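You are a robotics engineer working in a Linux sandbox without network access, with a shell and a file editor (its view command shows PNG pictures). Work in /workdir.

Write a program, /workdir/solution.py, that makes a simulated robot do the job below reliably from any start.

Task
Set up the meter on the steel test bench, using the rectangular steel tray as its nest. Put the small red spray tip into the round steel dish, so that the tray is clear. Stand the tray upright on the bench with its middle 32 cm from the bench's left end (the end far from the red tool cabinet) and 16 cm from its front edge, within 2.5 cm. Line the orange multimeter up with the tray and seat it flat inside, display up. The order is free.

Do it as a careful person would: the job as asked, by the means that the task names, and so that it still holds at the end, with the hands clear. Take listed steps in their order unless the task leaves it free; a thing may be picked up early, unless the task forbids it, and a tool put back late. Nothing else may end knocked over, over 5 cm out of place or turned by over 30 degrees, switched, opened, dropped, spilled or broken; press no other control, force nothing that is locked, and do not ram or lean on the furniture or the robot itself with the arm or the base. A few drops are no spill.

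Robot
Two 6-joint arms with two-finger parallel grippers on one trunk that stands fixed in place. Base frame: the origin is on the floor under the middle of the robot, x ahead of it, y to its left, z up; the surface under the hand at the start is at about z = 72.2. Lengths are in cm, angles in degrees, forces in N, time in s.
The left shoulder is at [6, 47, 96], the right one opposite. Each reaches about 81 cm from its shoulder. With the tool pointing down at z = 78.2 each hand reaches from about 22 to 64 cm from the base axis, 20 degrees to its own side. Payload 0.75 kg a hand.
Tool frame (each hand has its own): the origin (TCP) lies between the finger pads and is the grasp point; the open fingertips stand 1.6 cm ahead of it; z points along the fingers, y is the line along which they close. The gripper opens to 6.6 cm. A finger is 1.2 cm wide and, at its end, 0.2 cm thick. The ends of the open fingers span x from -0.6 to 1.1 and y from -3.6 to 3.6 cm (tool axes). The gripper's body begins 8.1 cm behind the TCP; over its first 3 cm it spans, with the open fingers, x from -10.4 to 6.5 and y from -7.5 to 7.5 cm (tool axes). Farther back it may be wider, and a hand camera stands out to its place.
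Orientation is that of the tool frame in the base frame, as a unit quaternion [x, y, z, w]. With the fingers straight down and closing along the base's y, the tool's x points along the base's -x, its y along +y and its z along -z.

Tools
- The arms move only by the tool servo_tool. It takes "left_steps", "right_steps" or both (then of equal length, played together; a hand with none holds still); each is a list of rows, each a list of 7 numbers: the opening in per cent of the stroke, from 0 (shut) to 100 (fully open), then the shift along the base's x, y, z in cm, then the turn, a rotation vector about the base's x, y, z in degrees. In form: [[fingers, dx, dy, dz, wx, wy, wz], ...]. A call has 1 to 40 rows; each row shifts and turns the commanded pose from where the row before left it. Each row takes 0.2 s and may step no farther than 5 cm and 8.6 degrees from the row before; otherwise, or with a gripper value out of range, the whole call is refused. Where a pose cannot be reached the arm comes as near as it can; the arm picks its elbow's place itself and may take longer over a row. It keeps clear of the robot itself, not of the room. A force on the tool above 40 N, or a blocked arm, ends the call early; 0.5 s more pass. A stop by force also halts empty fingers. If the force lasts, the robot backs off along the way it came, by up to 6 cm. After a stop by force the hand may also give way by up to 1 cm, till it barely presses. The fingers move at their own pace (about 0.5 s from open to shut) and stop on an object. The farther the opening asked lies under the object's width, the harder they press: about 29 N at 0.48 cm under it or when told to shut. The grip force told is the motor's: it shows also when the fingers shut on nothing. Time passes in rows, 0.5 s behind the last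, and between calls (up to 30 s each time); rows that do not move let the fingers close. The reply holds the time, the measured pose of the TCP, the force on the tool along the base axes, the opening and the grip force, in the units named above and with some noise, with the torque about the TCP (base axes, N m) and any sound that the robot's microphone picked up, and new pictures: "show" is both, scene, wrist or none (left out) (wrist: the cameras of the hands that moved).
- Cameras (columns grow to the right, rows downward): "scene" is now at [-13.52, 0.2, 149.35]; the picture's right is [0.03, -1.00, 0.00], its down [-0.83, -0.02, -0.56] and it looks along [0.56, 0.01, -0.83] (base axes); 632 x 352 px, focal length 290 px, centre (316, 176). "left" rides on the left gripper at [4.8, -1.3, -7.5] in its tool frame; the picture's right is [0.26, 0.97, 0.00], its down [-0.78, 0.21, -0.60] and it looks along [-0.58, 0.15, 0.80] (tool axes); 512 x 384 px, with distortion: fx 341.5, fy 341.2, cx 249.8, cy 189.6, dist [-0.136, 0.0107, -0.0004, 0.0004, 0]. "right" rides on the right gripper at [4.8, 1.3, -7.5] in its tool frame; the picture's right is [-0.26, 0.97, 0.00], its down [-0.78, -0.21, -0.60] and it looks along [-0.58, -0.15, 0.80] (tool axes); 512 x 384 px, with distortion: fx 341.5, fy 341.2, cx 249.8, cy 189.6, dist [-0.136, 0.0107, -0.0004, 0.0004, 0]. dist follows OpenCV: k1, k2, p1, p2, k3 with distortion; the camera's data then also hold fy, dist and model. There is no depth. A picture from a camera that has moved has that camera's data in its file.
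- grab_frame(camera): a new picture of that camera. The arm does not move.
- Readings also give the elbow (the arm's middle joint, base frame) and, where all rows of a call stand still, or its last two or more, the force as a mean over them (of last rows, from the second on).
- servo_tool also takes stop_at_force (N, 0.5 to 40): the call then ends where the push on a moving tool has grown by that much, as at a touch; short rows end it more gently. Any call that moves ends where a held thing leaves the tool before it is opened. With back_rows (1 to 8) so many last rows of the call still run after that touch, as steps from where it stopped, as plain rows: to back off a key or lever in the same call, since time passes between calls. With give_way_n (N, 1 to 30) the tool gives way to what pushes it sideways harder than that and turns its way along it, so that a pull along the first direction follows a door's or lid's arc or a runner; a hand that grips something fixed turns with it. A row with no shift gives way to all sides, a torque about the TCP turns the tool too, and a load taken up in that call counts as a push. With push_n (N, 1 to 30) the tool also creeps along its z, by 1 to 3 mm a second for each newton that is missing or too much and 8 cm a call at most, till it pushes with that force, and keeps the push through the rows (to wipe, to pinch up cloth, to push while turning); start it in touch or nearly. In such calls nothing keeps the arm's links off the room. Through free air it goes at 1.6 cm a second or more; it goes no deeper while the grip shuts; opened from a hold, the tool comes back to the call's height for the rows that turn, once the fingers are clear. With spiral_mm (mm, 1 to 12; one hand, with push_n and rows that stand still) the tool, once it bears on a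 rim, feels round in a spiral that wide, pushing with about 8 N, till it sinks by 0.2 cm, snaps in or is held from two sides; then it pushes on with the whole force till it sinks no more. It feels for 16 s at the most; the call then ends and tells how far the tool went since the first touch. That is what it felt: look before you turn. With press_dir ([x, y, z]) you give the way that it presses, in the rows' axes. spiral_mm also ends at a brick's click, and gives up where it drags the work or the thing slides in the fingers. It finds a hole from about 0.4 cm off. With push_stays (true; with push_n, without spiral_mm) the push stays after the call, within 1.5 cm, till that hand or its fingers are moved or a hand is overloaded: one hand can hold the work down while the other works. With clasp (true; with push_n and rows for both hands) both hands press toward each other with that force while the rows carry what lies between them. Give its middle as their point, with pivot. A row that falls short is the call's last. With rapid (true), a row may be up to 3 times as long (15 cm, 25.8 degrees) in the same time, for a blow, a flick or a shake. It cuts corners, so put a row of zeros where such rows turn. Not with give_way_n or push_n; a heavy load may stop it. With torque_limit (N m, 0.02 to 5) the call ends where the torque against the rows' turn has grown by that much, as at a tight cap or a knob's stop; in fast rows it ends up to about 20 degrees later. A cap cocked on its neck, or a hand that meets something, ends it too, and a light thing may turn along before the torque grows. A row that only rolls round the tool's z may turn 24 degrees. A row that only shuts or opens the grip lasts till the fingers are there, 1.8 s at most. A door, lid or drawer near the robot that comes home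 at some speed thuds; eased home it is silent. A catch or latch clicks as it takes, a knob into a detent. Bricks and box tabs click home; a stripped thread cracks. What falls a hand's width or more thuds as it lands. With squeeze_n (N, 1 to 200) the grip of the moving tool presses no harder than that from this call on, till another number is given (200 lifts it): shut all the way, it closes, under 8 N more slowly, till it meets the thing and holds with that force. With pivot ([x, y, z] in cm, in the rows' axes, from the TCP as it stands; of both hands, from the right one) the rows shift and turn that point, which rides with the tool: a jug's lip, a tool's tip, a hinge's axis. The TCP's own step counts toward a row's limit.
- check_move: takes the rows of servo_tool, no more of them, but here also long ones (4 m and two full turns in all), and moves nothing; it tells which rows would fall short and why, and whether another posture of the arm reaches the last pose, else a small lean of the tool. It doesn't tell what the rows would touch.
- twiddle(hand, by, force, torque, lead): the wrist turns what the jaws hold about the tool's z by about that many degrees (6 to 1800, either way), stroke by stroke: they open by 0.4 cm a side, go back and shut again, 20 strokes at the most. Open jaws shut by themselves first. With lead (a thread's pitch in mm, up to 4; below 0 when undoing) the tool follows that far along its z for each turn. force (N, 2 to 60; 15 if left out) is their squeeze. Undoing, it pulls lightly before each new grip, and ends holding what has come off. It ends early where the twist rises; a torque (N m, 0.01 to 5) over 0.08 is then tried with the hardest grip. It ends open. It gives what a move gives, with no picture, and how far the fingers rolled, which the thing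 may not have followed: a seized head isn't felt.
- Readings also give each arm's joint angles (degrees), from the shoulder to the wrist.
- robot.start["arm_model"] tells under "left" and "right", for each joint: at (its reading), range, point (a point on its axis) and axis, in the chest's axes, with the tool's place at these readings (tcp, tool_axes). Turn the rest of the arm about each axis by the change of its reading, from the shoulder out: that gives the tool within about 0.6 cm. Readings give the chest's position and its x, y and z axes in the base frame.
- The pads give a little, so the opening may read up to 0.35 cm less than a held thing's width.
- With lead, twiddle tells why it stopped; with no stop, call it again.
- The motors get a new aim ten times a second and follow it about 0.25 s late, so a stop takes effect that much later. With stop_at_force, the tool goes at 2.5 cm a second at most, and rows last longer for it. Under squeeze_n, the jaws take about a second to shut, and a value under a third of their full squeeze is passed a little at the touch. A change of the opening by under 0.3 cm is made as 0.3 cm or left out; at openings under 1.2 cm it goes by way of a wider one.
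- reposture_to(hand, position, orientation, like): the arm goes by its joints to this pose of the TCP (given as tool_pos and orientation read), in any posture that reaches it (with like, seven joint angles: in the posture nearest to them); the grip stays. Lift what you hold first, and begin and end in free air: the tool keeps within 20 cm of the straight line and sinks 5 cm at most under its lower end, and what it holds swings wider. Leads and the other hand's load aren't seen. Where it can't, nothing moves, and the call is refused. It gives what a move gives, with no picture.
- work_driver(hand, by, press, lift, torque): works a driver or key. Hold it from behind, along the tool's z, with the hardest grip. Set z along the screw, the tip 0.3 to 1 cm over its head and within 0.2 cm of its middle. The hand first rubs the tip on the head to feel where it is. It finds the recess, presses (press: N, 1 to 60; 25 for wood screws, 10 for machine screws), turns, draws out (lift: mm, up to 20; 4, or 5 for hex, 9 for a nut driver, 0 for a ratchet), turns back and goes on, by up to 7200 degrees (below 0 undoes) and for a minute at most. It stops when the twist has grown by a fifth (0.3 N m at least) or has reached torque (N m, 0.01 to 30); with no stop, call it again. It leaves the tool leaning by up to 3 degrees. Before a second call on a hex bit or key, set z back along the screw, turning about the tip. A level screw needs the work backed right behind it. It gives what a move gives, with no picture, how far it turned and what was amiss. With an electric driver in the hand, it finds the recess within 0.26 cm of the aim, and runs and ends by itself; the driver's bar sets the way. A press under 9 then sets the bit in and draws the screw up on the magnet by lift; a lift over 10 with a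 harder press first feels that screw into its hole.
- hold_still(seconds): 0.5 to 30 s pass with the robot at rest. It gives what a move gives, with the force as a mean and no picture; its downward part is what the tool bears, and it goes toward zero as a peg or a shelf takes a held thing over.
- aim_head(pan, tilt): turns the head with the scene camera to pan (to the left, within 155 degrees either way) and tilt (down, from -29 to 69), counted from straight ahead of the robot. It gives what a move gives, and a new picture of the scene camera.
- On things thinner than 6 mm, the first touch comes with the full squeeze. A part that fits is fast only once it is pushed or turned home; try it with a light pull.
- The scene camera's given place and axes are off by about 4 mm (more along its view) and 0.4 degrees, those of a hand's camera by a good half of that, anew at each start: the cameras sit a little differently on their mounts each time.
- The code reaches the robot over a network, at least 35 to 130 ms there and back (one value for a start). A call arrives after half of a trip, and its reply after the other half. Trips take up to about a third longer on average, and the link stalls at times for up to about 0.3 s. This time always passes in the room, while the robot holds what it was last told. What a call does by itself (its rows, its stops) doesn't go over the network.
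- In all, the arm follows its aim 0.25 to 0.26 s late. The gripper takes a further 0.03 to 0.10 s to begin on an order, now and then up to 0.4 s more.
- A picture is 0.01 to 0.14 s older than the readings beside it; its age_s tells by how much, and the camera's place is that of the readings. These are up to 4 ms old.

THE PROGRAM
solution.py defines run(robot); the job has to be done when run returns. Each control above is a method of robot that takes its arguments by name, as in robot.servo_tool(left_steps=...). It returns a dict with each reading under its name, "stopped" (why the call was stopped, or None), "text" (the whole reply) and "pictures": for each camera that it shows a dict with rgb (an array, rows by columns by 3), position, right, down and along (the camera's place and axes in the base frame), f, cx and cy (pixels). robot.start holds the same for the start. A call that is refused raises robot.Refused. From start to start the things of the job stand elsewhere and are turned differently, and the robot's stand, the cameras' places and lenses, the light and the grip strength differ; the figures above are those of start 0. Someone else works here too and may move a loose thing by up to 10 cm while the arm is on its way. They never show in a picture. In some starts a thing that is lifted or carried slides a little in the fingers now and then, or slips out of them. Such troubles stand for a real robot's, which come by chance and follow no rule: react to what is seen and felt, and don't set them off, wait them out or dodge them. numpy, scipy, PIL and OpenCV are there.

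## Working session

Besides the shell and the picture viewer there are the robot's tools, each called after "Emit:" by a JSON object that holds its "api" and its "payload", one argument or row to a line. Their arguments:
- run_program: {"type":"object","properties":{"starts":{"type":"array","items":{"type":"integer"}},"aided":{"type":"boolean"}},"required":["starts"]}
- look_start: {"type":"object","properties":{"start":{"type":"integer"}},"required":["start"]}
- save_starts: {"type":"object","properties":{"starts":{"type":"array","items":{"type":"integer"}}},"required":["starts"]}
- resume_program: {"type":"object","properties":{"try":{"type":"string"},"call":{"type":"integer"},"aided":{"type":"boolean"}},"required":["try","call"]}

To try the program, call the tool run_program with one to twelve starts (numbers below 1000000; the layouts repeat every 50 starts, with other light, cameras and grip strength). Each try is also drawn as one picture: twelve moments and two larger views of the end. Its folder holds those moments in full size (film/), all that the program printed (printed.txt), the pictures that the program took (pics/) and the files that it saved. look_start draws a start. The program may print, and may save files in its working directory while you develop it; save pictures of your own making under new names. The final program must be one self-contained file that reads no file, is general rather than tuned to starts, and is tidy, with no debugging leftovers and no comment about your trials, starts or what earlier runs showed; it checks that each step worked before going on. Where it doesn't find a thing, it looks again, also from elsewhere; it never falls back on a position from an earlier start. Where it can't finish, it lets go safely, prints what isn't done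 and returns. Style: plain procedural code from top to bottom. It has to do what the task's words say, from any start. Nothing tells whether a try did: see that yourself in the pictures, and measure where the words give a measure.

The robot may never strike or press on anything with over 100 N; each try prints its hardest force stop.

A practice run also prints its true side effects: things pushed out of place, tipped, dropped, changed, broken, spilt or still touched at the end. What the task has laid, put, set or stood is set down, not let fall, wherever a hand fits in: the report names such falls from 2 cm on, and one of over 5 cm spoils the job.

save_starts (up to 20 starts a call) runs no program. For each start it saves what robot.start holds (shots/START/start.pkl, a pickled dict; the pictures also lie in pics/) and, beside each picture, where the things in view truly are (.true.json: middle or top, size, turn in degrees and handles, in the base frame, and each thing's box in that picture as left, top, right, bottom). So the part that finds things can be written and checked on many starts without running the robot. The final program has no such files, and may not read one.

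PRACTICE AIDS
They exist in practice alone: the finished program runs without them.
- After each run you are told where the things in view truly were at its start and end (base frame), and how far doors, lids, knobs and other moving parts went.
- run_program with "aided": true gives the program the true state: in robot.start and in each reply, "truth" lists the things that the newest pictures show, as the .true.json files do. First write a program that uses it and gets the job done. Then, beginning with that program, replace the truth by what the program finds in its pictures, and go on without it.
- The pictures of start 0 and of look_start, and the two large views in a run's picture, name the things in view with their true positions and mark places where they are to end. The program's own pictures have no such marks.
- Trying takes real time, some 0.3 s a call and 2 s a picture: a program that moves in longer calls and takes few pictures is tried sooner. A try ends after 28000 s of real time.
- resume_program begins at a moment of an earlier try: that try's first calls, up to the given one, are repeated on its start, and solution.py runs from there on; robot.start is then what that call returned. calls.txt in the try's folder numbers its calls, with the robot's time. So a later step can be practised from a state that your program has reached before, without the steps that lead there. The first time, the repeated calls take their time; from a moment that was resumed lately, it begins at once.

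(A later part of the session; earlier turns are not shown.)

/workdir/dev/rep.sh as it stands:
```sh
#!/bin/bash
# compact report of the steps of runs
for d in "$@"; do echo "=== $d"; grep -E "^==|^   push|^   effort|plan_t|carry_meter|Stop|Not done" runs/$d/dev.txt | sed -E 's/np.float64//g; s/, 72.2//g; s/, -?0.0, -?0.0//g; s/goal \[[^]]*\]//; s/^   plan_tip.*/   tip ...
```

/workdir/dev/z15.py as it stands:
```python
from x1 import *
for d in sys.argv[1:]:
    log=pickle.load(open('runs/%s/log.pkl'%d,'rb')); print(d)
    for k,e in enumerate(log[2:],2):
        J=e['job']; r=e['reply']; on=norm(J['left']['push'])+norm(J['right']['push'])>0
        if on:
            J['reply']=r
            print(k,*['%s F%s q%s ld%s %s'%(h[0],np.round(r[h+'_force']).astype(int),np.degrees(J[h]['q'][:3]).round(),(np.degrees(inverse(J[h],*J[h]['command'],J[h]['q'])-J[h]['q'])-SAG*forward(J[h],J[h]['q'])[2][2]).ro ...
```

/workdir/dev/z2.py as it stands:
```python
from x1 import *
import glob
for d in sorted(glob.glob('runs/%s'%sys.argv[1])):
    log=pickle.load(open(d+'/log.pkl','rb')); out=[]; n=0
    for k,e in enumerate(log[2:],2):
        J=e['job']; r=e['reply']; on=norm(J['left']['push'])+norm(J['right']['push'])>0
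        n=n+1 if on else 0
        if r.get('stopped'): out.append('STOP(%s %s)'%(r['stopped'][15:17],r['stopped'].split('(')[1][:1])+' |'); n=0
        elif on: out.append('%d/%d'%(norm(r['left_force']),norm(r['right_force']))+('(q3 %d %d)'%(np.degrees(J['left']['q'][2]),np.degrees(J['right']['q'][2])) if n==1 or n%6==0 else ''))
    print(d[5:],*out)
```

Emit:
{"api": "run_program", "payload": {
  "starts": [0,26,17,1,7,22,5,12],
  "aided": true
}}

```text
start 0: the program ran to its end; ended at 197 s after 73 calls; force stops 0; side effects: none; picture: runs/030_start0/film.png
truly, at the start (base frame, cm): red spray tip middle [38.6, 22.0, 74.0], turned -90.0 degrees; parts dish top [53.3, 2.8, 73.6], turned -103.0 degrees; steel drip tray middle [38.6, 22.0, 73.9], turned -90.0 degrees; the steel test bench top [37.0, 15.0, 72.2], turned -90.0 degrees; orange multimeter middle [27.4, -6.4, 75.0], turned 5.0 degrees; drip tray top [38.6, 22.0, 72.6], turned -90.0 degrees; steel parts dish middle [53.3, 2.8, 74.3], turned -103.0 degrees; black spray gun middle [51.9, -23.7, 73.8], turned -80.0 degrees; brass hose nipple middle [22.0, -36.2, 73.9], turned -50.0 degrees; black filter housing middle [68.6, -18.3, 76.6], turned -90.0 degrees; brass hose union middle [42.6, -39.4, 73.7], turned -110.0 degrees
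truly, at the end (base frame, cm): red spray tip middle [52.1, 4.5, 75.0], turned -78.0 degrees; parts dish top [53.3, 2.8, 73.6], turned -103.0 degrees; steel drip tray middle [32.1, 10.4, 73.9], turned -89.0 degrees; the steel test bench top [37.0, 15.0, 72.2], turned -90.0 degrees; orange multimeter middle [32.0, 10.3, 75.4], turned 90.0 degrees; motor shaft middle [27.8, -59.4, 83.5], turned to 0.0 degrees (shut 0.0, open 360.0); brass hose nipple middle [22.0, -36.2, 73.9], turned -50.0 degrees; brass hose union middle [42.6, -39.4, 73.7], turned -110.0 degrees; black spray gun middle [51.9, -23.7, 73.8], turned -80.0 degrees
truly, parts that move: motor shaft turns from 0 (shut) to 360 (open) degrees: 0 at the start, 0 to 0 on the way, 0 at the end; speed dial of the drive turns from 0 (shut) to 240 (open) degrees: 0 at the start, 0 to 0 on the way, 0 at the end
TTTTTT Done.

start 26: the program ran to its end; ended at 226 s after 80 calls; force stops 0; side effects: none; picture: runs/030_start26/film.png
truly, at the start (base frame, cm): red spray tip middle [37.0, 13.3, 74.0], turned -90.0 degrees; parts dish top [57.0, -8.5, 73.6], turned -156.0 degrees; steel drip tray middle [37.0, 13.3, 73.9], turned -90.0 degrees; the steel test bench top [42.0, 10.0, 72.2], turned -90.0 degrees; orange multimeter middle [33.2, -18.1, 75.0], turned 3.0 degrees; drip tray top [37.0, 13.3, 72.6], turned -90.0 degrees; steel parts dish middle [57.0, -8.5, 74.3], turned -156.0 degrees; brass hose nipple middle [27.0, -41.2, 73.9], turned -50.0 degrees; black spray gun middle [50.3, -32.4, 73.8], turned -80.0 degrees
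truly, at the end (base frame, cm): red spray tip middle [55.4, -9.6, 75.0], turned -127.0 degrees; parts dish top [57.0, -8.5, 73.6], turned -156.0 degrees; steel drip tray middle [36.9, 5.0, 73.9], turned -90.0 degrees; the steel test bench top [42.0, 10.0, 72.2], turned -90.0 degrees; orange multimeter middle [36.8, 5.1, 75.4], turned 90.0 degrees; brass hose nipple middle [27.0, -41.2, 73.9], turned -50.0 degrees; motor shaft middle [32.8, -64.4, 83.5], turned to 0.0 degrees (shut 0.0, open 360.0); brass hose union middle [41.0, -48.1, 73.7], turned -110.0 degrees; black spray gun middle [50.3, -32.4, 73.8], turned -80.0 degrees
truly, parts that move: motor shaft turns from 0 (shut) to 360 (open) degrees: 0 at the start, 0 to 0 on the way, 0 at the end
TTTTTTT Done.

start 17: the program ran to its end; ended at 233 s after 85 calls; force stops 0; side effects: none; picture: runs/030_start17/film.png
truly, at the start (base frame, cm): red spray tip middle [32.0, 21.5, 74.0], turned -90.0 degrees; parts dish top [52.0, 11.5, 73.6], turned 2.0 degrees; steel drip tray middle [32.0, 21.5, 73.9], turned -90.0 degrees; the steel test bench top [37.0, 10.0, 72.2], turned -90.0 degrees; orange multimeter middle [28.2, -13.2, 75.0], turned -176.0 degrees; drip tray top [32.0, 21.5, 72.6], turned -90.0 degrees; steel parts dish middle [52.0, 11.5, 74.3], turned 2.0 degrees
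truly, at the end (base frame, cm): red spray tip middle [52.4, 11.6, 75.0], turned -70.0 degrees; parts dish top [52.0, 11.5, 73.6], turned 2.0 degrees; steel drip tray middle [32.1, 5.4, 73.9], turned -91.0 degrees; the steel test bench top [37.0, 10.0, 72.2], turned -90.0 degrees; orange multimeter middle [32.0, 5.2, 75.4], turned -91.0 degrees; brass hose nipple middle [22.0, -41.2, 73.9], turned -50.0 degrees; motor shaft middle [27.8, -64.4, 83.5], turned to 0.0 degrees (shut 0.0, open 360.0); brass hose union middle [36.0, -39.9, 73.7], turned -110.0 degrees; black spray gun middle [45.3, -24.2, 73.8], turned -80.0 degrees
truly, parts that move: motor shaft turns from 0 (shut) to 360 (open) degrees: 0 at the start, 0 to 0 on the way, 0 at the end; drive isolator turns from 0 (shut) to 90 (open) degrees: 0 at the start, 0 to 0 on the way, 0 at the end
TTTTTTT Done.

start 1: the program ran to its end; ended at 268 s after 108 calls; force stops 1, the hardest at 40 N; side effects: none; picture: runs/030_start1/film.png
truly, at the start (base frame, cm): red spray tip middle [47.0, 20.5, 74.0], turned -90.0 degrees; parts dish top [67.1, 14.0, 73.6], turned -113.0 degrees; steel drip tray middle [47.0, 20.5, 73.9], turned -90.0 degrees; the steel test bench top [52.0, 10.0, 72.2], turned -90.0 degrees; orange multimeter middle [38.0, -13.0, 75.0], turned 77.0 degrees; drip tray top [47.0, 20.5, 72.6], turned -90.0 degrees; steel parts dish middle [67.1, 14.0, 74.3], turned -113.0 degrees; brass hose nipple middle [37.0, -41.2, 73.9], turned -50.0 degrees; black spray gun middle [60.3, -25.2, 73.8], turned -80.0 degrees; brass hose union middle [51.0, -40.9, 73.7], turned -110.0 degrees
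truly, at the end (base frame, cm): red spray tip middle [67.9, 14.3, 75.0], turned -41.0 degrees; parts dish top [67.1, 14.0, 73.6], turned -113.0 degrees; steel drip tray middle [47.7, 5.5, 73.9], turned -91.0 degrees; the steel test bench top [52.0, 10.0, 72.2], turned -90.0 degrees; orange multimeter middle [48.0, 5.8, 75.4], turned 85.0 degrees; brass hose nipple middle [37.0, -41.2, 73.9], turned -50.0 degrees; motor shaft middle [42.8, -64.4, 83.5], turned to 0.0 degrees (shut 0.0, open 360.0); brass hose union middle [51.0, -40.9, 73.7], turned -110.0 degrees
truly, parts that move: motor shaft turns from 0 (shut) to 360 (open) degrees: 0 at the start, 0 to 0 on the way, 0 at the end
TTTSFFFTT Done.

start 7: the program ran to its end; ended at 178 s after 64 calls; force stops 0; side effects: none; picture: runs/030_start7/film.png
truly, at the start (base frame, cm): red spray tip middle [44.8, 27.0, 74.0], turned -90.0 degrees; parts dish top [64.8, 12.0, 73.6], turned -90.0 degrees; steel drip tray middle [44.8, 27.0, 73.9], turned -90.0 degrees; the steel test bench top [42.0, 20.0, 72.2], turned -90.0 degrees; orange multimeter middle [30.4, -3.6, 75.0], turned 16.0 degrees; drip tray top [44.8, 27.0, 72.6], turned -90.0 degrees; brass hose nipple middle [27.0, -31.2, 73.9], turned -50.0 degrees; steel parts dish middle [64.8, 12.0, 74.3], turned -90.0 degrees; brass hose union middle [48.8, -34.4, 73.7], turned -110.0 degrees; black spray gun middle [58.1, -18.7, 73.8], turned -80.0 degrees
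truly, at the end (base frame, cm): red spray tip middle [65.1, 11.6, 75.0], turned -37.0 degrees; parts dish top [64.8, 12.0, 73.6], turned -90.0 degrees; steel drip tray middle [37.6, 15.4, 73.9], turned -90.0 degrees; the steel test bench top [42.0, 20.0, 72.2], turned -90.0 degrees; orange multimeter middle [37.6, 15.3, 75.4], turned 89.0 degrees; motor shaft middle [32.8, -54.4, 83.5], turned to 0.0 degrees (shut 0.0, open 360.0); brass hose nipple middle [27.0, -31.2, 73.9], turned -50.0 degrees; brass hose union middle [48.8, -34.4, 73.7], turned -110.0 degrees
truly, parts that move: motor shaft turns from 0 (shut) to 360 (open) degrees: 0 at the start, 0 to 0 on the way, 0 at the end
TTTTT Done.

start 22: the program ran to its end; ended at 166 s after 64 calls; force stops 1, the hardest at 40 N; side effects: none; picture: runs/030_start22/film.png
truly, at the start (base frame, cm): red spray tip middle [42.7, 27.0, 74.0], turned -90.0 degrees; parts dish top [62.7, 12.0, 73.6], turned -90.0 degrees; steel drip tray middle [42.7, 27.0, 73.9], turned -90.0 degrees; the steel test bench top [42.0, 20.0, 72.2], turned -90.0 degrees; orange multimeter middle [31.6, -9.9, 75.0], turned -133.0 degrees; drip tray top [42.7, 27.0, 72.6], turned -90.0 degrees; steel parts dish middle [62.7, 12.0, 74.3], turned -90.0 degrees; brass hose nipple middle [27.0, -31.2, 73.9], turned -50.0 degrees; black spray gun middle [56.0, -18.7, 73.8], turned -80.0 degrees; brass hose union middle [46.7, -34.4, 73.7], turned -110.0 degrees; black filter housing middle [72.7, -13.3, 76.6], turned -90.0 degrees
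truly, at the end (base frame, cm): red spray tip middle [61.1, 13.0, 75.0], turned -73.0 degrees; parts dish top [62.7, 12.0, 73.6], turned -90.0 degrees; steel drip tray middle [35.9, 14.0, 73.9], turned -89.0 degrees; the steel test bench top [42.0, 20.0, 72.2], turned -90.0 degrees; orange multimeter middle [35.6, 13.0, 75.4], turned -91.0 degrees; motor shaft middle [32.8, -54.4, 83.5], turned to 0.0 degrees (shut 0.0, open 360.0); brass hose nipple middle [27.0, -31.2, 73.9], turned -50.0 degrees; brass hose union middle [46.7, -34.4, 73.7], turned -110.0 degrees
truly, parts that move: motor shaft turns from 0 (shut) to 360 (open) degrees: 0 at the start, 0 to 0 on the way, 0 at the end
TTTTSF Done.

start 5: the program ran to its end; ended at 267 s after 92 calls; force stops 0; side effects: none; picture: runs/030_start5/film.png
truly, at the start (base frame, cm): red spray tip middle [34.4, 17.0, 74.0], turned -90.0 degrees; parts dish top [58.9, 5.2, 73.6], turned 108.0 degrees; steel drip tray middle [34.4, 17.0, 73.9], turned -90.0 degrees; the steel test bench top [42.0, 10.0, 72.2], turned -90.0 degrees; orange multimeter middle [31.2, -22.1, 75.0], turned -180.0 degrees; drip tray top [34.4, 17.0, 72.6], turned -90.0 degrees; black spray gun middle [47.7, -28.7, 73.8], turned -80.0 degrees; black filter housing middle [64.4, -23.3, 76.6], turned -90.0 degrees; steel parts dish middle [58.9, 5.2, 74.3], turned 108.0 degrees; brass hose nipple middle [27.0, -41.2, 73.9], turned -50.0 degrees; brass hose union middle [38.4, -44.4, 73.7], turned -110.0 degrees; drive isolator middle [73.6, -16.1, 120.9], turned to 0.0 degrees (shut 0.0, open 90.0)
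truly, at the end (base frame, cm): red spray tip middle [59.7, 5.4, 75.0], turned -29.0 degrees; parts dish top [58.9, 5.2, 73.6], turned 108.0 degrees; steel drip tray middle [36.6, 4.9, 73.9], turned -90.0 degrees; the steel test bench top [42.0, 10.0, 72.2], turned -90.0 degrees; orange multimeter middle [36.4, 4.8, 75.4], turned 91.0 degrees; brass hose nipple middle [27.0, -41.2, 73.9], turned -50.0 degrees; motor shaft middle [32.8, -64.4, 83.5], turned to 0.0 degrees (shut 0.0, open 360.0); brass hose union middle [38.4, -44.4, 73.7], turned -110.0 degrees; black spray gun middle [47.7, -28.7, 73.8], turned -80.0 degrees
truly, parts that move: drive isolator turns from 0 (shut) to 90 (open) degrees: 0 at the start, 0 to 0 on the way, 0 at the end; motor shaft turns from 0 (shut) to 360 (open) degrees: 0 at the start, 0 to 0 on the way, 0 at the end
FTTTTTTTT Done.

start 12: the program ran to its end; ended at 200 s after 70 calls; force stops 0; side effects: none; picture: runs/030_start12/film.png
truly, at the start (base frame, cm): red spray tip middle [37.0, 13.0, 74.0], turned -90.0 degrees; parts dish top [58.1, 1.1, 73.6], turned 2.0 degrees; steel drip tray middle [37.0, 13.0, 73.9], turned -90.0 degrees; the steel test bench top [42.0, 10.0, 72.2], turned -90.0 degrees; orange multimeter middle [31.3, -26.7, 75.0], turned -158.0 degrees; drip tray top [37.0, 13.0, 72.6], turned -90.0 degrees; steel parts dish middle [58.1, 1.1, 74.3], turned 2.0 degrees; brass hose nipple middle [27.0, -41.2, 73.9], turned -50.0 degrees; black spray gun middle [50.3, -32.6, 73.8], turned -80.0 degrees
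truly, at the end (base frame, cm): red spray tip middle [58.6, 0.0, 75.0], turned 97.0 degrees; parts dish top [58.1, 1.1, 73.6], turned 2.0 degrees; steel drip tray middle [37.1, 4.5, 73.9], turned -90.0 degrees; the steel test bench top [42.0, 10.0, 72.2], turned -90.0 degrees; orange multimeter middle [37.7, 3.9, 75.4], turned -88.0 degrees; brass hose nipple middle [27.0, -41.2, 73.9], turned -50.0 degrees; motor shaft middle [32.8, -64.4, 83.5], turned to 0.0 degrees (shut 0.0, open 360.0); brass hose union middle [41.0, -48.3, 73.7], turned -110.0 degrees; black spray gun middle [50.3, -32.6, 73.8], turned -80.0 degrees
truly, parts that move: motor shaft turns from 0 (shut) to 360 (open) degrees: 0 at the start, 0 to 0 on the way, 0 at the end
TTTTSTF Done.
```

```bash
cd /workdir; bash dev/rep.sh 030_start{1,22,5,12,0,26,17}; grep -m1 "^== t" runs/030_start22/dev.txt
```

```text
=== 030_start1

4.3 [] meter [38.4, -12.3, 76.8] tray [47.1, 21.0, 89.6] tip [47.6, 21.3] tray(47.0 20.5 73.9 -90 0) meter(38.0 -13.0 75.0 77 0) effort 2.41 0.84 push right [180. 5.1 3. ] == done True
27.4 [] meter [38.7, -9.6, 90.9] tray [47.1, 21.0, 89.6] tip [47.5, 21.3] tray(47.0 20.5 73.9 -90 0) meter(38.3 -10.4 75.0 91 0) effort 1.19 0.84 tray left (0, 0, -90, 15) 0.14383810324376106 == done True
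53.5 [] meter [38.7, -9.6, 90.9] tray [47.9, 6.1, 91.0] tip [48.1, 6.3] tray(47.7 5.4 73.9 -90 0) meter(38.3 -10.4 75.0 91 0) effort 1.19 0.84 tip == done True
87.0 [] meter [38.7, -9.6, 90.9] tray [48.0, 6.0, 90.1] tip [69.5, 15.3] tray(47.7 5.4 73.9 -90 0) meter(38.3 -10.4 75.0 91 0) effort 1.19 0.84 carry_meter [1.18] Stopped: stopped in row 6 (left hand): the force on the tool passed its limit at 40 N (the readin
116.6 [] meter [38.7, -9.4, 93.1] tray [47.9, 6.1, 90.1] tip [69.5, 15.3] tray(47.7 5.6 73.9 -91 0) meter(38.3 -10.1 75.0 93 0) effort 1.07 0.84 carry_meter [1.07] == done False
151.2 [] meter [38.7, -9.3, 97.2] tray [47.9, 6.2, 90.1] tip [69.5, 15.3] tray(47.7 5.7 73.9 -91 0) meter(38.3 -10.1 75.0 97 0) effort 1.03 0.84 carry_meter [1.03] == done False
186.3 [] meter [39.0, -9.3, 97.2] tray [47.9, 6.2, 90.0] tip [69.5, 15.3] tray(47.7 5.7 73.9 -91 0) meter(38.6 -10.0 75.0 97 0) effort 1.09 0.84 push right [180. -5.1 1.5] == done True
209.3 [] meter [39.0, -7.9, 90.0] tray [47.9, 6.2, 90.1] tip [69.5, 15.3] tray(47.7 5.7 73.9 -91 0) meter(38.5 -8.6 75.0 90 0) effort 1.02 0.84 carry_meter [1.02] == done True
268.4 [] meter [48.5, 6.7, 72.4, 85.5, 0.4, -0.6] tray [48.1, 6.4, 88.8] tip [69.5, 15.3] tray(47.7 5.5 73.9 -91 0) meter(48.0 5.8 75.4 85 0)

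=== 030_start22

4.6 [] meter [30.8, -9.8, 227.5] tray [41.8, 26.5, 90.5] tip [41.8, 26.4] tray(42.7 27.0 73.9 -90 0) meter(31.6 -9.9 75.0 -133 0) effort 2.91 0.28 push right [ 0. 3.4 10. ] == done True
28.9 [] meter [34.2, -1.4, -92.6] tray [41.8, 26.5, 90.5] tip [41.8, 26.4] tray(42.7 27.0 73.9 -90 0) meter(35.0 -1.4 75.0 -92 0) effort 0.58 0.28 push left [180. 1.7 3. ] == done True
52.5 [] meter [34.3, -4.1, -84.6] tray [41.8, 26.5, 90.5] tip [41.8, 26.4] tray(42.7 27.0 73.9 -90 0) meter(35.1 -4.1 75.0 -85 0) effort 0.31 0.28 tray left (0, 0, -90, 0) 0.0 == done True
77.4 [] meter [34.3, -4.1, -84.6] tray [35.0, 13.4, 92.2] tip [35.0, 13.6] tray(35.9 14.0 73.9 -89 0) meter(35.1 -4.1 75.0 -85 0) effort 0.31 0.28 tip == done True
109.4 [] meter [34.3, -4.1, -84.5] tray [35.1, 13.7, 90.2] tip [60.7, 12.8] tray(35.9 14.0 73.9 -89 0) meter(35.1 -4.1 75.0 -85 0) effort 0.31 0.28 carry_meter [0.36] Stopped: stopped in row 5 (right hand): the force on the tool passed its limit at 40 N (the r
165.9 [] meter [35.0, 12.8, 72.3, 269.0, -0.4, -0.4] tray [35.2, 13.8, 90.4] tip [60.7, 12.8] tray(35.9 14.0 73.9 -89 0) meter(35.6 13.0 75.4 -91 0)

=== 030_start5

4.2 [] meter [30.8, -22.2, 180.1] tray [34.0, 16.4, 92.0] tip [33.9, 16.7] tray(34.4 17.0 73.9 -90 0) meter(31.2 -22.1 75.0 -180 0) effort 19.29 0.48 push right [90. 2.7 10. ] == done False
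21.0 [] meter [28.0, -29.1, 182.0] tray [34.0, 16.4, 92.0] tip [33.9, 16.7] tray(34.4 17.0 73.9 -90 0) meter(28.5 -29.0 75.0 -179 0) effort 28.27 0.48 push right [180. -5.1 1.5] == done True
48.7 [] meter [26.9, -29.0, 175.4] tray [34.0, 16.4, 92.0] tip [33.9, 16.7] tray(34.4 17.0 73.9 -90 0) meter(27.3 -28.8 75.0 175 0) effort 26.99 0.48 push right [90. -1.8 10. ] == done True
72.5 [] meter [28.4, -18.6, 164.8] tray [34.0, 16.4, 92.0] tip [33.9, 16.7] tray(34.4 17.0 73.9 -90 0) meter(28.7 -18.5 75.0 165 0) effort 12.20 0.48 push right [90. -2.7 10. ] == done True
97.0 [] meter [32.3, -8.4, 149.9] tray [34.0, 16.4, 92.0] tip [33.9, 16.7] tray(34.4 17.0 73.9 -90 0) meter(32.6 -8.2 75.0 150 0) effort 4.10 0.48 push right [180. -5.1 4.5] == done True
126.0 [] meter [28.9, -5.5, 127.8] tray [34.0, 16.4, 92.0] tip [33.9, 16.7] tray(34.4 17.0 73.9 -90 0) meter(29.2 -5.3 75.0 128 0) effort 1.68 0.48 push left [ 0. -5.1 6. ] == done True
150.9 [] meter [31.1, -10.6, 99.6] tray [34.0, 16.4, 92.0] tip [33.9, 16.7] tray(34.4 17.0 73.9 -90 0) meter(31.4 -10.4 75.0 100 0) effort 0.59 0.48 tray left (0, 0, -90, 0) 0.0 == done True
177.7 [] meter [31.1, -10.6, 99.7] tray [36.0, 4.4, 90.6] tip [36.1, 4.5] tray(36.6 5.0 73.9 -90 0) meter(31.4 -10.4 75.0 100 0) effort 0.59 0.48 tip == done True
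211.6 [] meter [31.1, -10.6, 99.6] tray [36.2, 4.6, 90.0] tip [60.1, 5.2] tray(36.6 5.0 73.9 -90 0) meter(31.4 -10.4 75.0 100 0) effort 0.59 0.48 carry_meter [0.59] == done True
267.4 [] meter [36.1, 4.6, 72.4, 91.0, 0.4, 0.5] tray [36.3, 4.8, 90.0] tip [60.1, 5.2] tray(36.6 4.9 73.9 -90 0) meter(36.4 4.8 75.4 91 0)

=== 030_start12

4.3 [] meter [31.9, -27.1, 202.4] tray [37.2, 12.2, 92.1] tip [37.2, 12.5] tray(37.0 13.0 73.9 -90 0) meter(31.3 -26.7 75.0 -158 0) effort 22.02 0.49 push right [ 0. 5.1 10. ] == done True
29.2 [] meter [39.1, -19.4, -109.2] tray [37.2, 12.2, 92.1] tip [37.2, 12.5] tray(37.0 13.0 73.9 -90 0) meter(38.6 -19.1 75.0 -110 0) effort 7.21 0.49 push right [90. 0. 10.] == done True
60.2 [] meter [29.9, -16.3, -108.9] tray [37.2, 12.2, 92.1] tip [37.2, 12.5] tray(37.0 13.0 73.9 -90 0) meter(29.3 -15.9 75.0 -109 0) effort 2.08 0.49 push right [0. 3.4 6. ] == done True
83.8 [] meter [30.5, -10.6, -85.7] tray [37.2, 12.2, 92.1] tip [37.2, 12.5] tray(37.0 13.0 73.9 -90 0) meter(30.0 -10.2 75.0 -86 0) effort 0.53 0.49 tray left (0, 0, -90, 0) 0.0 == done True
110.4 [] meter [30.5, -10.6, -85.8] tray [37.4, 3.8, 90.9] tip [37.4, 4.0] tray(37.1 4.5 73.9 -90 0) meter(30.0 -10.2 75.0 -86 0) effort 0.53 0.49 tip Stopped: stopped in row 5 (left hand): the held thing left the tool; the commanded pose is now the measured o
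143.8 [] meter [30.5, -10.6, -85.7] tray [37.4, 3.9, 90.5] tip [60.1, -0.5] tray(37.1 4.5 73.9 -90 0) meter(30.0 -10.2 75.0 -86 0) effort 0.53 0.49 carry_meter [0.52] == done False
199.4 [] meter [38.2, 3.5, 72.4, -87.5, 0.1, -0.3] tray [37.5, 4.2, 90.7] tip [60.1, -0.5] tray(37.1 4.5 73.9 -90 0) meter(37.7 3.9 75.4 -88 0)

=== 030_start0

4.3 [] meter [27.7, -6.3, 5.5] tray [38.9, 21.8, 90.8] tip [38.9, 22.0] tray(38.6 22.0 73.9 -90 0) meter(27.4 -6.4 75.0 5 0) effort 12.10 0.16 push right [90. 2.7 10. ] == done True
31.8 [] meter [30.1, -16.6, 383.9] tray [38.9, 21.8, 90.8] tip [38.9, 22.0] tray(38.6 22.0 73.9 -90 0) meter(29.7 -16.8 75.0 24 0) effort 11.59 0.16 push right [180. 5.1 10. ] == done True
57.0 [] meter [36.3, -9.0, 72.5] tray [38.9, 21.8, 90.8] tip [38.9, 22.0] tray(38.6 22.0 73.9 -90 0) meter(36.0 -9.3 75.0 72 0) effort 1.04 0.16 push right [270. 2.7 6. ] == done True
81.6 [] meter [30.4, -7.8, 87.5] tray [38.9, 21.8, 90.8] tip [38.9, 22.0] tray(38.6 22.0 73.9 -90 0) meter(30.0 -8.0 75.0 87 0) effort 0.24 0.16 tray left (0, 0, -90, 0) 0.0 == done True
106.8 [] meter [30.4, -7.8, 87.5] tray [32.3, 10.0, 90.0] tip [32.3, 10.2] tray(32.1 10.3 73.9 -89 0) meter(30.0 -8.0 75.0 87 0) effort 0.24 0.16 tip == done True
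138.1 [] meter [30.4, -7.8, 87.4] tray [32.4, 10.1, 90.1] tip [53.2, 4.8] tray(32.1 10.3 73.9 -89 0) meter(30.0 -8.0 75.0 87 0) effort 0.24 0.16 carry_meter [0.25] == done True
196.8 [] meter [32.4, 10.3, 72.4, 89.3, 0.1, 0.4] tray [32.4, 10.4, 90.6] tip [53.3, 4.8] tray(32.1 10.4 73.9 -89 0) meter(32.0 10.3 75.4 90 0)

=== 030_start26

4.4 [] meter [33.1, -17.6, 4.0] tray [36.7, 13.5, 91.2] tip [36.8, 13.7] tray(37.0 13.3 73.9 -90 0) meter(33.2 -18.1 75.0 3 0) effort 16.35 0.36 push right [270. 2.7 10. ] == done True
31.4 [] meter [31.1, -7.7, 24.5] tray [36.7, 13.5, 91.2] tip [36.8, 13.6] tray(37.0 13.3 73.9 -90 0) meter(31.1 -8.1 75.0 24 0) effort 6.90 0.36 push right [180. 5.1 3. ] == done True
54.8 [] meter [33.6, -6.1, 38.4] tray [36.7, 13.5, 91.2] tip [36.8, 13.7] tray(37.0 13.3 73.9 -90 0) meter(33.7 -6.5 75.0 38 0) effort 4.35 0.36 push left [0. 5.1 8. ] == done True
84.1 [] meter [29.5, -12.7, 78.5] tray [36.7, 13.5, 91.2] tip [36.8, 13.7] tray(37.0 13.3 73.9 -90 0) meter(29.6 -13.2 75.0 78 0) effort 0.63 0.36 push right [180. 3.4 3. ] == done True
107.8 [] meter [29.8, -9.8, 90.8] tray [36.7, 13.5, 91.2] tip [36.8, 13.7] tray(37.0 13.3 73.9 -90 0) meter(29.8 -10.3 75.0 90 0) effort 0.46 0.36 tray left (0, 0, -90, 0) 0.0 == done True
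134.4 [] meter [29.8, -9.8, 90.7] tray [36.6, 5.0, 90.7] tip [36.7, 5.2] tray(36.9 4.9 73.9 -90 0) meter(29.8 -10.3 75.0 90 0) effort 0.46 0.36 tip == done True
167.9 [] meter [29.8, -9.8, 90.8] tray [36.7, 5.2, 90.2] tip [55.8, -9.2] tray(36.9 4.9 73.9 -90 0) meter(29.8 -10.3 75.0 90 0) effort 0.46 0.36 carry_meter [0.46] == done True
225.6 [] meter [36.7, 5.4, 72.4, 90.4, 0.2, 0.3] tray [36.7, 5.3, 89.9] tip [55.8, -9.2] tray(36.9 5.0 73.9 -90 0) meter(36.8 5.1 75.4 90 0)

=== 030_start17

4.7 [] meter [28.8, -13.3, 184.2] tray [32.8, 21.5, 91.3] tip [32.3, 21.8] tray(32.0 21.5 73.9 -90 0) meter(28.2 -13.2 75.0 -176 0) effort 14.26 0.36 push right [ 0. 5.1 10. ] == done True
30.8 [] meter [37.6, -8.3, 231.8] tray [32.8, 21.5, 91.3] tip [32.2, 21.8] tray(32.0 21.5 73.9 -90 0) meter(36.8 -8.3 75.0 -128 0) effort 3.52 0.36 push right [90. 2.7 8. ] == done True
57.0 [] meter [30.7, -4.4, 247.4] tray [32.8, 21.5, 91.3] tip [32.2, 21.8] tray(32.0 21.5 73.9 -90 0) meter(30.1 -4.4 75.0 -113 0) effort 0.40 0.36 tray left (0, 0, -90, 0) 0.007255684144887968 == done True
95.4 [] meter [30.9, -7.1, -100.2] tray [32.8, 5.2, 88.3] tip [32.5, 5.4] tray(32.1 5.3 73.9 -93 0) meter(30.3 -7.1 75.0 -101 0) effort 0.81 0.36 push left [180. 3.4 3. ] == done True
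117.4 [] meter [30.9, -10.5, -89.5] tray [31.7, 1.7, 88.8] tip [31.2, 0.9] tray(30.9 0.9 73.9 -90 0) meter(30.3 -10.5 75.0 -90 0) effort 0.40 0.36 tray left (0, 0, -90, 0) 0.0 == done True
143.4 [] meter [30.9, -10.9, -89.5] tray [32.7, 5.2, 90.3] tip [32.5, 5.5] tray(32.0 5.4 73.9 -91 0) meter(30.3 -10.8 75.0 -90 0) effort 0.41 0.36 tip == done True
175.4 [] meter [30.9, -10.9, -89.5] tray [32.6, 5.4, 89.6] tip [54.0, 11.8] tray(32.0 5.4 73.9 -91 0) meter(30.3 -10.8 75.0 -90 0) effort 0.41 0.36 carry_meter [0.39] == done True
233.2 [] meter [32.7, 5.2, 72.3, -90.6, -0.1, -0.5] tray [32.6, 5.4, 89.4] tip [54.0, 11.8] tray(32.1 5.4 73.9 -91 0) meter(32.0 5.2 75.4 -91 0)

== t 4.6 [] goal [35.2, 13.9, 72.2, 90.2, 0.0, 0.0] meter [30.8, -9.8, 72.2, 227.5, -0.0, 0.0] tray [41.8, 26.5, 72.2, 90.5, 0.0, 0.0] dish [61.5, 11.7, 72.2, -3.5, 0.0, 0.0] tip [41.8, 26.4] tip(42.7 27.0 74.0 -90 0) tray(42.7 27.0 73.9 -90 0) meter(31.6 -9.9 75.0 -133 0)
```

```bash
cd /workdir; python3 dev/z15.py 030_start22 030_start12 030_start1 | cut -c1-250; python3 dev/z2.py '030*'
```

```text
030_start22
49 l F[-5 16 -1] q[ 47.  41. 101.] ld[ 1.1 -0.8 -0.6] [34.   1.  75.2] r F[  1 -11  -2] q[ 37.  36. 113.] ld[ 1.6 -0.5 -0.5] [35.  -9.1 75.3] w10.14 (35.1 -4.0 75.0 -85 0) 
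50 l F[-4 17 -1] q[ 47.  41. 101.] ld[ 1.2 -0.8 -0.6] [34.   1.  75.2] r F[ -2 -14   0] q[ 37.  36. 113.] ld[ 1.6 -0.5 -0.4] [34.9 -9.1 75.3] w10.11 (35.1 -4.0 75.0 -86 0) 
51 l F[  9   3 -10] q[ 47.  35. 101.] ld[ 1.4 -2.1  0.3] [34.3  0.8 80.1] r F[  6  -8 -14] q[ 37.  30. 114.] ld[ 1.6 -2.6 -0.1] [34.6 -9.2 79. ] w10.08 (35.1 -4.0 79.0 -90 11) 
52 l F[ 11   2 -13] q[ 42.  32. 109.] ld[ 1.3 -2.4 -0.2] [34.6  5.6 79.3] r F[ -9 -27   5] q[ 42.  32. 107.] ld[ 1.7  0.5 -0.7] [35.  -4.5 80.1] w10.11 (35.4 0.6 79.1 -89 1) 
53 l F[ 10   3 -13] q[ 37.  29. 115.] ld[ 1.3 -2.5  0.1] [34.9  9.8 79.4] r F[ -8 -26   5] q[45. 36. 99.] ld[ 2.   0.5 -0.6] [35.1 -0.3 80.1] w10.11 (35.6 4.8 79.2 -90 2) 
54 l F[ 10   4 -15] q[ 31.  26. 120.] ld[ 1.  -2.4  0. ] [35.  14.  79.5] r F[ -8 -26   6] q[49. 39. 90.] ld[ 1.9  0.8 -1.1] [35.1  4.  80.8] w10.14 (35.7 9.1 79.5 -90 3) 
55 l F[ 11   4 -14] q[ 24.  24. 125.] ld[ 1.2 -2.1  0. ] [35.2 18.5 79.6] r F[ -9 -27   5] q[52. 45. 78.] ld[ 1.9  0.6 -0.5] [35.5  8.4 80.7] w10.12 (36.0 13.5 79.6 -90 2) 
56 l F[  9   5 -14] q[ 23.  24. 125.] ld[ 1.  -2.1  0.1] [35.3 19.  79.8] r F[ -8 -28   5] q[53. 46. 76.] ld[ 2.   0.3 -0.5] [35.4  9.  80.4] w10.05 (36.0 14.1 79.5 -90 2) 
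57 l F[-9 19  5] q[ 24.  27. 124.] ld[ 1.5  0.4 -0.5] [35.4 18.6 78. ] r F[  0 -11   4] q[52. 50. 77.] ld[1.2 0.2 0.3] [35.3  8.5 77.3] w10.08 (36.2 13.7 76.9 -90 11) 
58 l F[-5  0  5] q[ 25.  26. 124.] ld[ 1.1 -3.8 -0.4] [35.1 17.8 78.8] r F[-2 -3  1] q[52. 49. 78.] ld[ 0.8 -7.1  1.4] [34.6  7.9 76.6] w10.11 (35.6 13.0 75.4 -91 0) in row 5 (right hand):
030_start12
56 l F[-4 18  2] q[56. 42. 97.] ld[ 1.2 -0.8 -0.8] [30.6 -5.7 75.6] r F[ -7 -17   4] q[ 36.  29. 131.] ld[ 1.3 -0.5 -0.5] [ 31.  -15.4  75.3] w9.75 (30.1 -10.2 75.1 -87 1) 
57 l F[-2 17  3] q[56. 42. 97.] ld[ 1.4 -0.8 -0.7] [30.7 -5.8 75.8] r F[ -8 -17   5] q[ 35.  30. 131.] ld[ 1.3 -0.6 -0.5] [ 31.  -15.4  75.3] w9.71 (30.1 -10.2 75.2 -87 2) 
58 l F[  1  15 -10] q[56. 36. 97.] ld[ 1.5 -2.4 -1.6] [30.7 -5.9 80.6] r F[ 12  -8 -16] q[ 35.  21. 132.] ld[ 1.5 -2.6  0.1] [ 30.9 -15.5  79.4] w9.67 (30.0 -10.1 79.0 -89 13) 
59 l F[ 10  -2 -15] q[ 52.  34. 101.] ld[ 1.1 -2.9 -0.4] [32.6 -2.4 80. ] r F[-11 -25   4] q[ 38.  24. 124.] ld[ 1.8 -0.2 -0.7] [ 32.8 -12.1  80. ] w9.74 (31.9 -6.8 79.0 -89 6) 
60 l F[ 11  -2 -14] q[ 47.  33. 106.] ld[ 1.2 -2.7 -0.6] [34.4  1.1 80. ] r F[-10 -25   5] q[ 41.  28. 116.] ld[ 1.8 -0.1 -0.5] [34.5 -8.6 80.2] w9.73 (33.6 -3.3 79.0 -89 5) 
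61 l F[ 10   1 -14] q[ 42.  31. 108.] ld[ 1.2 -2.7 -0.2] [36.3  4.4 80.1] r F[-12 -26   4] q[ 43.  32. 107.] ld[ 2.  -0.1 -0.4] [36.3 -5.3 80.1] w9.70 (35.5 0.0 79.1 -90 7) 
62 l F[ 12   0 -14] q[ 36.  30. 110.] ld[ 1.2 -2.9 -0.4] [38.   8.  79.8] r F[-11 -26   4] q[45. 36. 97.] ld[ 2.  -0.1 -0.1] [38.  -1.7 80.6] w9.72 (37.2 3.5 79.2 -90 3) 
63 l F[ 12   1 -14] q[ 36.  29. 112.] ld[ 1.  -2.8 -0.3] [37.9  8.7 80.3] r F[ -9 -25   4] q[46. 36. 96.] ld[ 2.   0.1 -0.4] [37.8 -1.  80.8] w9.76 (37.2 4.3 79.5 -90 4) 
64 l F[-11  12   8] q[ 36.  32. 111.] ld[ 0.4  0.2 -0.7] [38.   7.7 79.1] r F[ -9 -14   6] q[47. 39. 95.] ld[0.7 0.2 0.2] [37.   0.1 78.8] w7.66 (37.7 3.9 75.4 -88 0) 
030_start1
41 l F[-4 19  1] q[50. 49. 82.] ld[ 1.6 -0.7 -0.5] [38.8 -4.6 75.4] r F[ -6 -18  -1] q[ 29.  34. 119.] ld[ 1.4 -0.5 -0.3] [ 38.7 -14.9  75.2] w10.29 (38.3 -10.3 75.0 91 0) 
42 l F[ 1 12 -1] q[50. 49. 82.] ld[ 1.7 -0.8 -0.5] [38.8 -4.6 75.4] r F[ -4 -16  -1] q[ 29.  34. 119.] ld[ 1.5 -0.5 -0.4] [ 38.7 -14.9  75.2] w10.27 (38.3 -10.4 75.0 91 0) 
43 l F[ 1 -2  0] q[50. 49. 83.] ld[ 1.7 -8.5 -0.2] [38.2 -4.4 75.3] r F[-1 -2  4] q[ 29.  31. 119.] ld[ 1.  -6.9  1.2] [ 38.9 -14.6  76.9] w10.29 (38.2 -10.1 75.5 94 6) in row 6 (left hand): 
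54 l F[-2 16  1] q[51. 48. 86.] ld[ 1.4 -0.8 -0.5] [38.3 -4.3 75.3] r F[  1 -15   5] q[ 29.  34. 118.] ld[ 1.6 -0.4 -0.4] [ 39.3 -14.6  75.3] w10.37 (38.4 -10.1 75.0 94 0) 
55 l F[-2 18  0] q[51. 48. 86.] ld[ 1.3 -0.8 -0.7] [38.4 -4.3 75.3] r F[  2 -16   5] q[ 29.  34. 118.] ld[ 1.7 -0.5 -0.4] [ 39.4 -14.6  75.3] w10.38 (38.4 -10.1 75.0 94 0) 
56 l F[ 10  -2 -10] q[51. 41. 87.] ld[ 1.1 -2.1  0.1] [38.5 -4.6 81.1] r F[ -2 -10 -16] q[ 29.  29. 119.] ld[ 1.  -3.4 -1.2] [ 38.8 -14.6  78.4] w10.41 (38.1 -10.2 79.2 90 26) 
57 l F[-12  22   8] q[51. 45. 86.] ld[ 1.   0.2 -0.4] [38.4 -4.1 77.1] r F[ -9 -16   6] q[ 29.  31. 118.] ld[ 1.2 -0.1 -1. ] [ 39.7 -14.4  77.7] w10.38 (38.6 -9.9 77.0 96 13) 
58 l F[-11  22  12] q[51. 48. 86.] ld[ 0.8  0.9 -0.5] [38.  -4.3 75.3] r F[-12 -18  10] q[ 29.  34. 117.] ld[ 1.2 -0.  -0.7] [ 39.5 -14.6  75.4] w10.37 (38.3 -10.0 75.0 97 0) 
69 l F[-5 21  3] q[50. 49. 84.] ld[ 1.1 -0.8 -0.4] [38.2 -4.2 75.3] r F[ -4 -14   6] q[ 29.  35. 117.] ld[ 1.7 -0.5 -0.2] [ 39.9 -14.5  75.2] w10.36 (38.5 -10.0 75.0 97 0) 
70 l F[-6 21  2] q[50. 49. 84.] ld[ 1.2 -0.8 -0.6] [38.3 -4.2 75.3] r F[ -3 -16   6] q[ 29.  35. 117.] ld[ 1.8 -0.4 -0.3] [ 39.9 -14.5  75.2] w10.36 (38.5 -10.0 75.0 96 0) 
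71 l F[  9  -4 -10] q[50. 42. 84.] ld[ 0.9 -2.3  0.6] [38.6 -4.6 81.1] r F[  4  -6 -17] q[ 29.  29. 118.] ld[ 1.  -3.2 -0.8] [ 39.1 -14.6  78.4] w10.41 (38.2 -10.3 79.4 90 19) 
72 l F[3 9 4] q[50. 46. 85.] ld[ 1.2  0.5 -0.1] [38.3 -4.1 77.3] r F[-10 -17   7] q[ 29.  31. 117.] ld[ 1.1 -0.2 -1.1] [ 40.  -14.3  77.6] w10.35 (38.6 -9.9 76.9 97 14) 
73 l F[-14  26  15] q[50. 48. 84.] ld[ 0.6  1.3 -0.6] [38.2 -4.3 75.7] r F[-12 -17  13] q[ 29.  35. 116.] ld[ 0.9  0.  -0.8] [ 39.9 -14.5  75.4] w10.38 (38.5 -10.0 75.0 97 0) 
92 l F[-6 17  1] q[49. 47. 88.] ld[ 1.5 -0.7 -0.5] [39.1 -2.7 75.5] r F[ -3 -15   6] q[ 31.  35. 116.] ld[ 1.6 -0.6 -0.4] [ 39.5 -13.1  75.2] w10.38 (38.6 -8.7 75.0 91 0) 
93 l F[-4 18  1] q[49. 47. 88.] ld[ 1.5 -0.7 -0.6] [39.1 -2.7 75.5] r F[ -2 -16   7] q[ 31.  35. 117.] ld[ 1.5 -0.4 -0.5] [ 39.5 -13.1  75.2] w10.34 (38.6 -8.7 75.0 91 0) 
94 l F[ 12  -4 -10] q[50. 40. 89.] ld[ 1.4 -1.7 -0.1] [39.2 -3.  81.3] r F[ -3  -9 -16] q[ 31.  29. 117.] ld[ 1.  -3.2 -1.5] [ 38.9 -13.1  78.7] w10.41 (38.4 -8.9 79.6 87 14) 
95 l F[ 13  -3 -11] q[44. 39. 92.] ld[ 1.4 -1.9 -0.1] [41.6  0.7 80.6] r F[-12 -23   6] q[ 34.  31. 109.] ld[ 1.8 -0.2 -1.4] [41.2 -9.6 80. ] w10.35 (40.7 -5.3 79.7 86 6) 
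96 l F[ 14  -1 -15] q[40. 39. 94.] ld[ 1.2 -2.5 -0.2] [43.5  4.2 79.7] r F[-13 -25   5] q[36. 35. 98.] ld[ 2.1  0.2 -1.2] [43.7 -6.  80.9] w10.29 (42.9 -1.9 79.3 91 12) 
97 l F[ 18  -2 -16] q[34. 39. 94.] ld[ 1.4 -3.   0.2] [45.7  7.6 79.5] r F[-14 -25   6] q[38. 41. 87.] ld[ 2.1  0.5 -1.4] [45.7 -2.5 81.2] w10.26 (45.0 1.5 79.4 90 15) 
98 l F[  8   6 -15] q[29. 38. 94.] ld[ 1.6 -2.7 -0.6] [47.9 11.2 80. ] r F[-16 -27   5] q[39. 47. 74.] ld[ 2.2  0.5 -1.7] [48.   1.  80.9] w10.25 (47.3 5.1 79.4 90 11) 
99 l F[ 17   2 -14] q[27. 37. 95.] ld[ 1.7 -2.6 -0.2] [48.7 12.7 80.4] r F[-19 -30   5] q[40. 50. 68.] ld[ 2.4  0.4 -1.1] [48.6  2.5 81.2] w10.22 (48.0 6.7 79.7 89 10) 
100 l F[-9 19 -6] q[28. 37. 94.] ld[ 2.3 -1.2 -0.9] [48.6 11.9 81. ] r F[ 21   7 -13] q[40. 50. 69.] ld[ 1.8 -2.8 -0.7] [48.8  1.6 80.6] w10.26 (48.1 5.9 79.7 91 6) 
101 l F[-14  25   6] q[28. 41. 93.] ld[ 2.4  0.7 -1.2] [48.8 11.5 78.6] r F[  6 -10   4] q[39. 52. 70.] ld[ 1.9  0.3 -0.6] [49.1  1.2 78.2] w10.30 (48.3 5.6 77.4 92 6) 
102 l F[-12  15   9] q[28. 43. 93.] ld[ 1.   1.  -0.8] [49.  11.9 76.8] r F[-15 -24   7] q[40. 55. 70.] ld[ 1.5  0.1 -1.3] [48.3  1.6 76. ] w10.35 (48.1 5.9 75.4 86 0) 
030_start0 22/18(q3 97 128) 22/21 16/21 18/31 18/33 18/33(q3 119 104) 20/34 19/33 16/7 24/24 20/28
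030_start1 19/18(q3 82 118) 11/16 STOP(6  l) | 16/16(q3 85 118) 18/16 14/19 25/19 27/23 21/15(q3 84 117) 21/17 14/18 10/21 33/23 18/16(q3 87 116) 18/17 16/18 16/26 21/28 24/29(q3 93 86) 18/32 22/35 22/25 29/11 21/29
030_start12 STOP(5  l) | 18/19(q3 97 130) 17/19 18/21 17/27 17/27 17/28(q3 108 106) 18/29 18/27 17/17
030_start17 30/22(q3 94 131) 28/20 13/22 18/27 16/27 17/29(q3 116 112) 17/30 19/30 27/24 19/11
030_start22 16/11(q3 100 113) 17/14 14/17 17/28 16/27 18/27(q3 120 89) 18/28 16/29 21/11 STOP(5  r) |
030_start26 10/18(q3 94 131) 17/19 16/20 18/28 20/29 18/30(q3 107 107) 20/34 20/31 19/29 23/14
030_start5 21/15(q3 95 127) 24/16 12/23 17/27 17/28 17/29(q3 111 105) 17/30 25/29 26/12 23/14
030_start7 19/16(q3 97 116) 16/15 19/19 15/28 17/28 19/28(q3 115 91) 18/31 18/34 20/30 16/6
```

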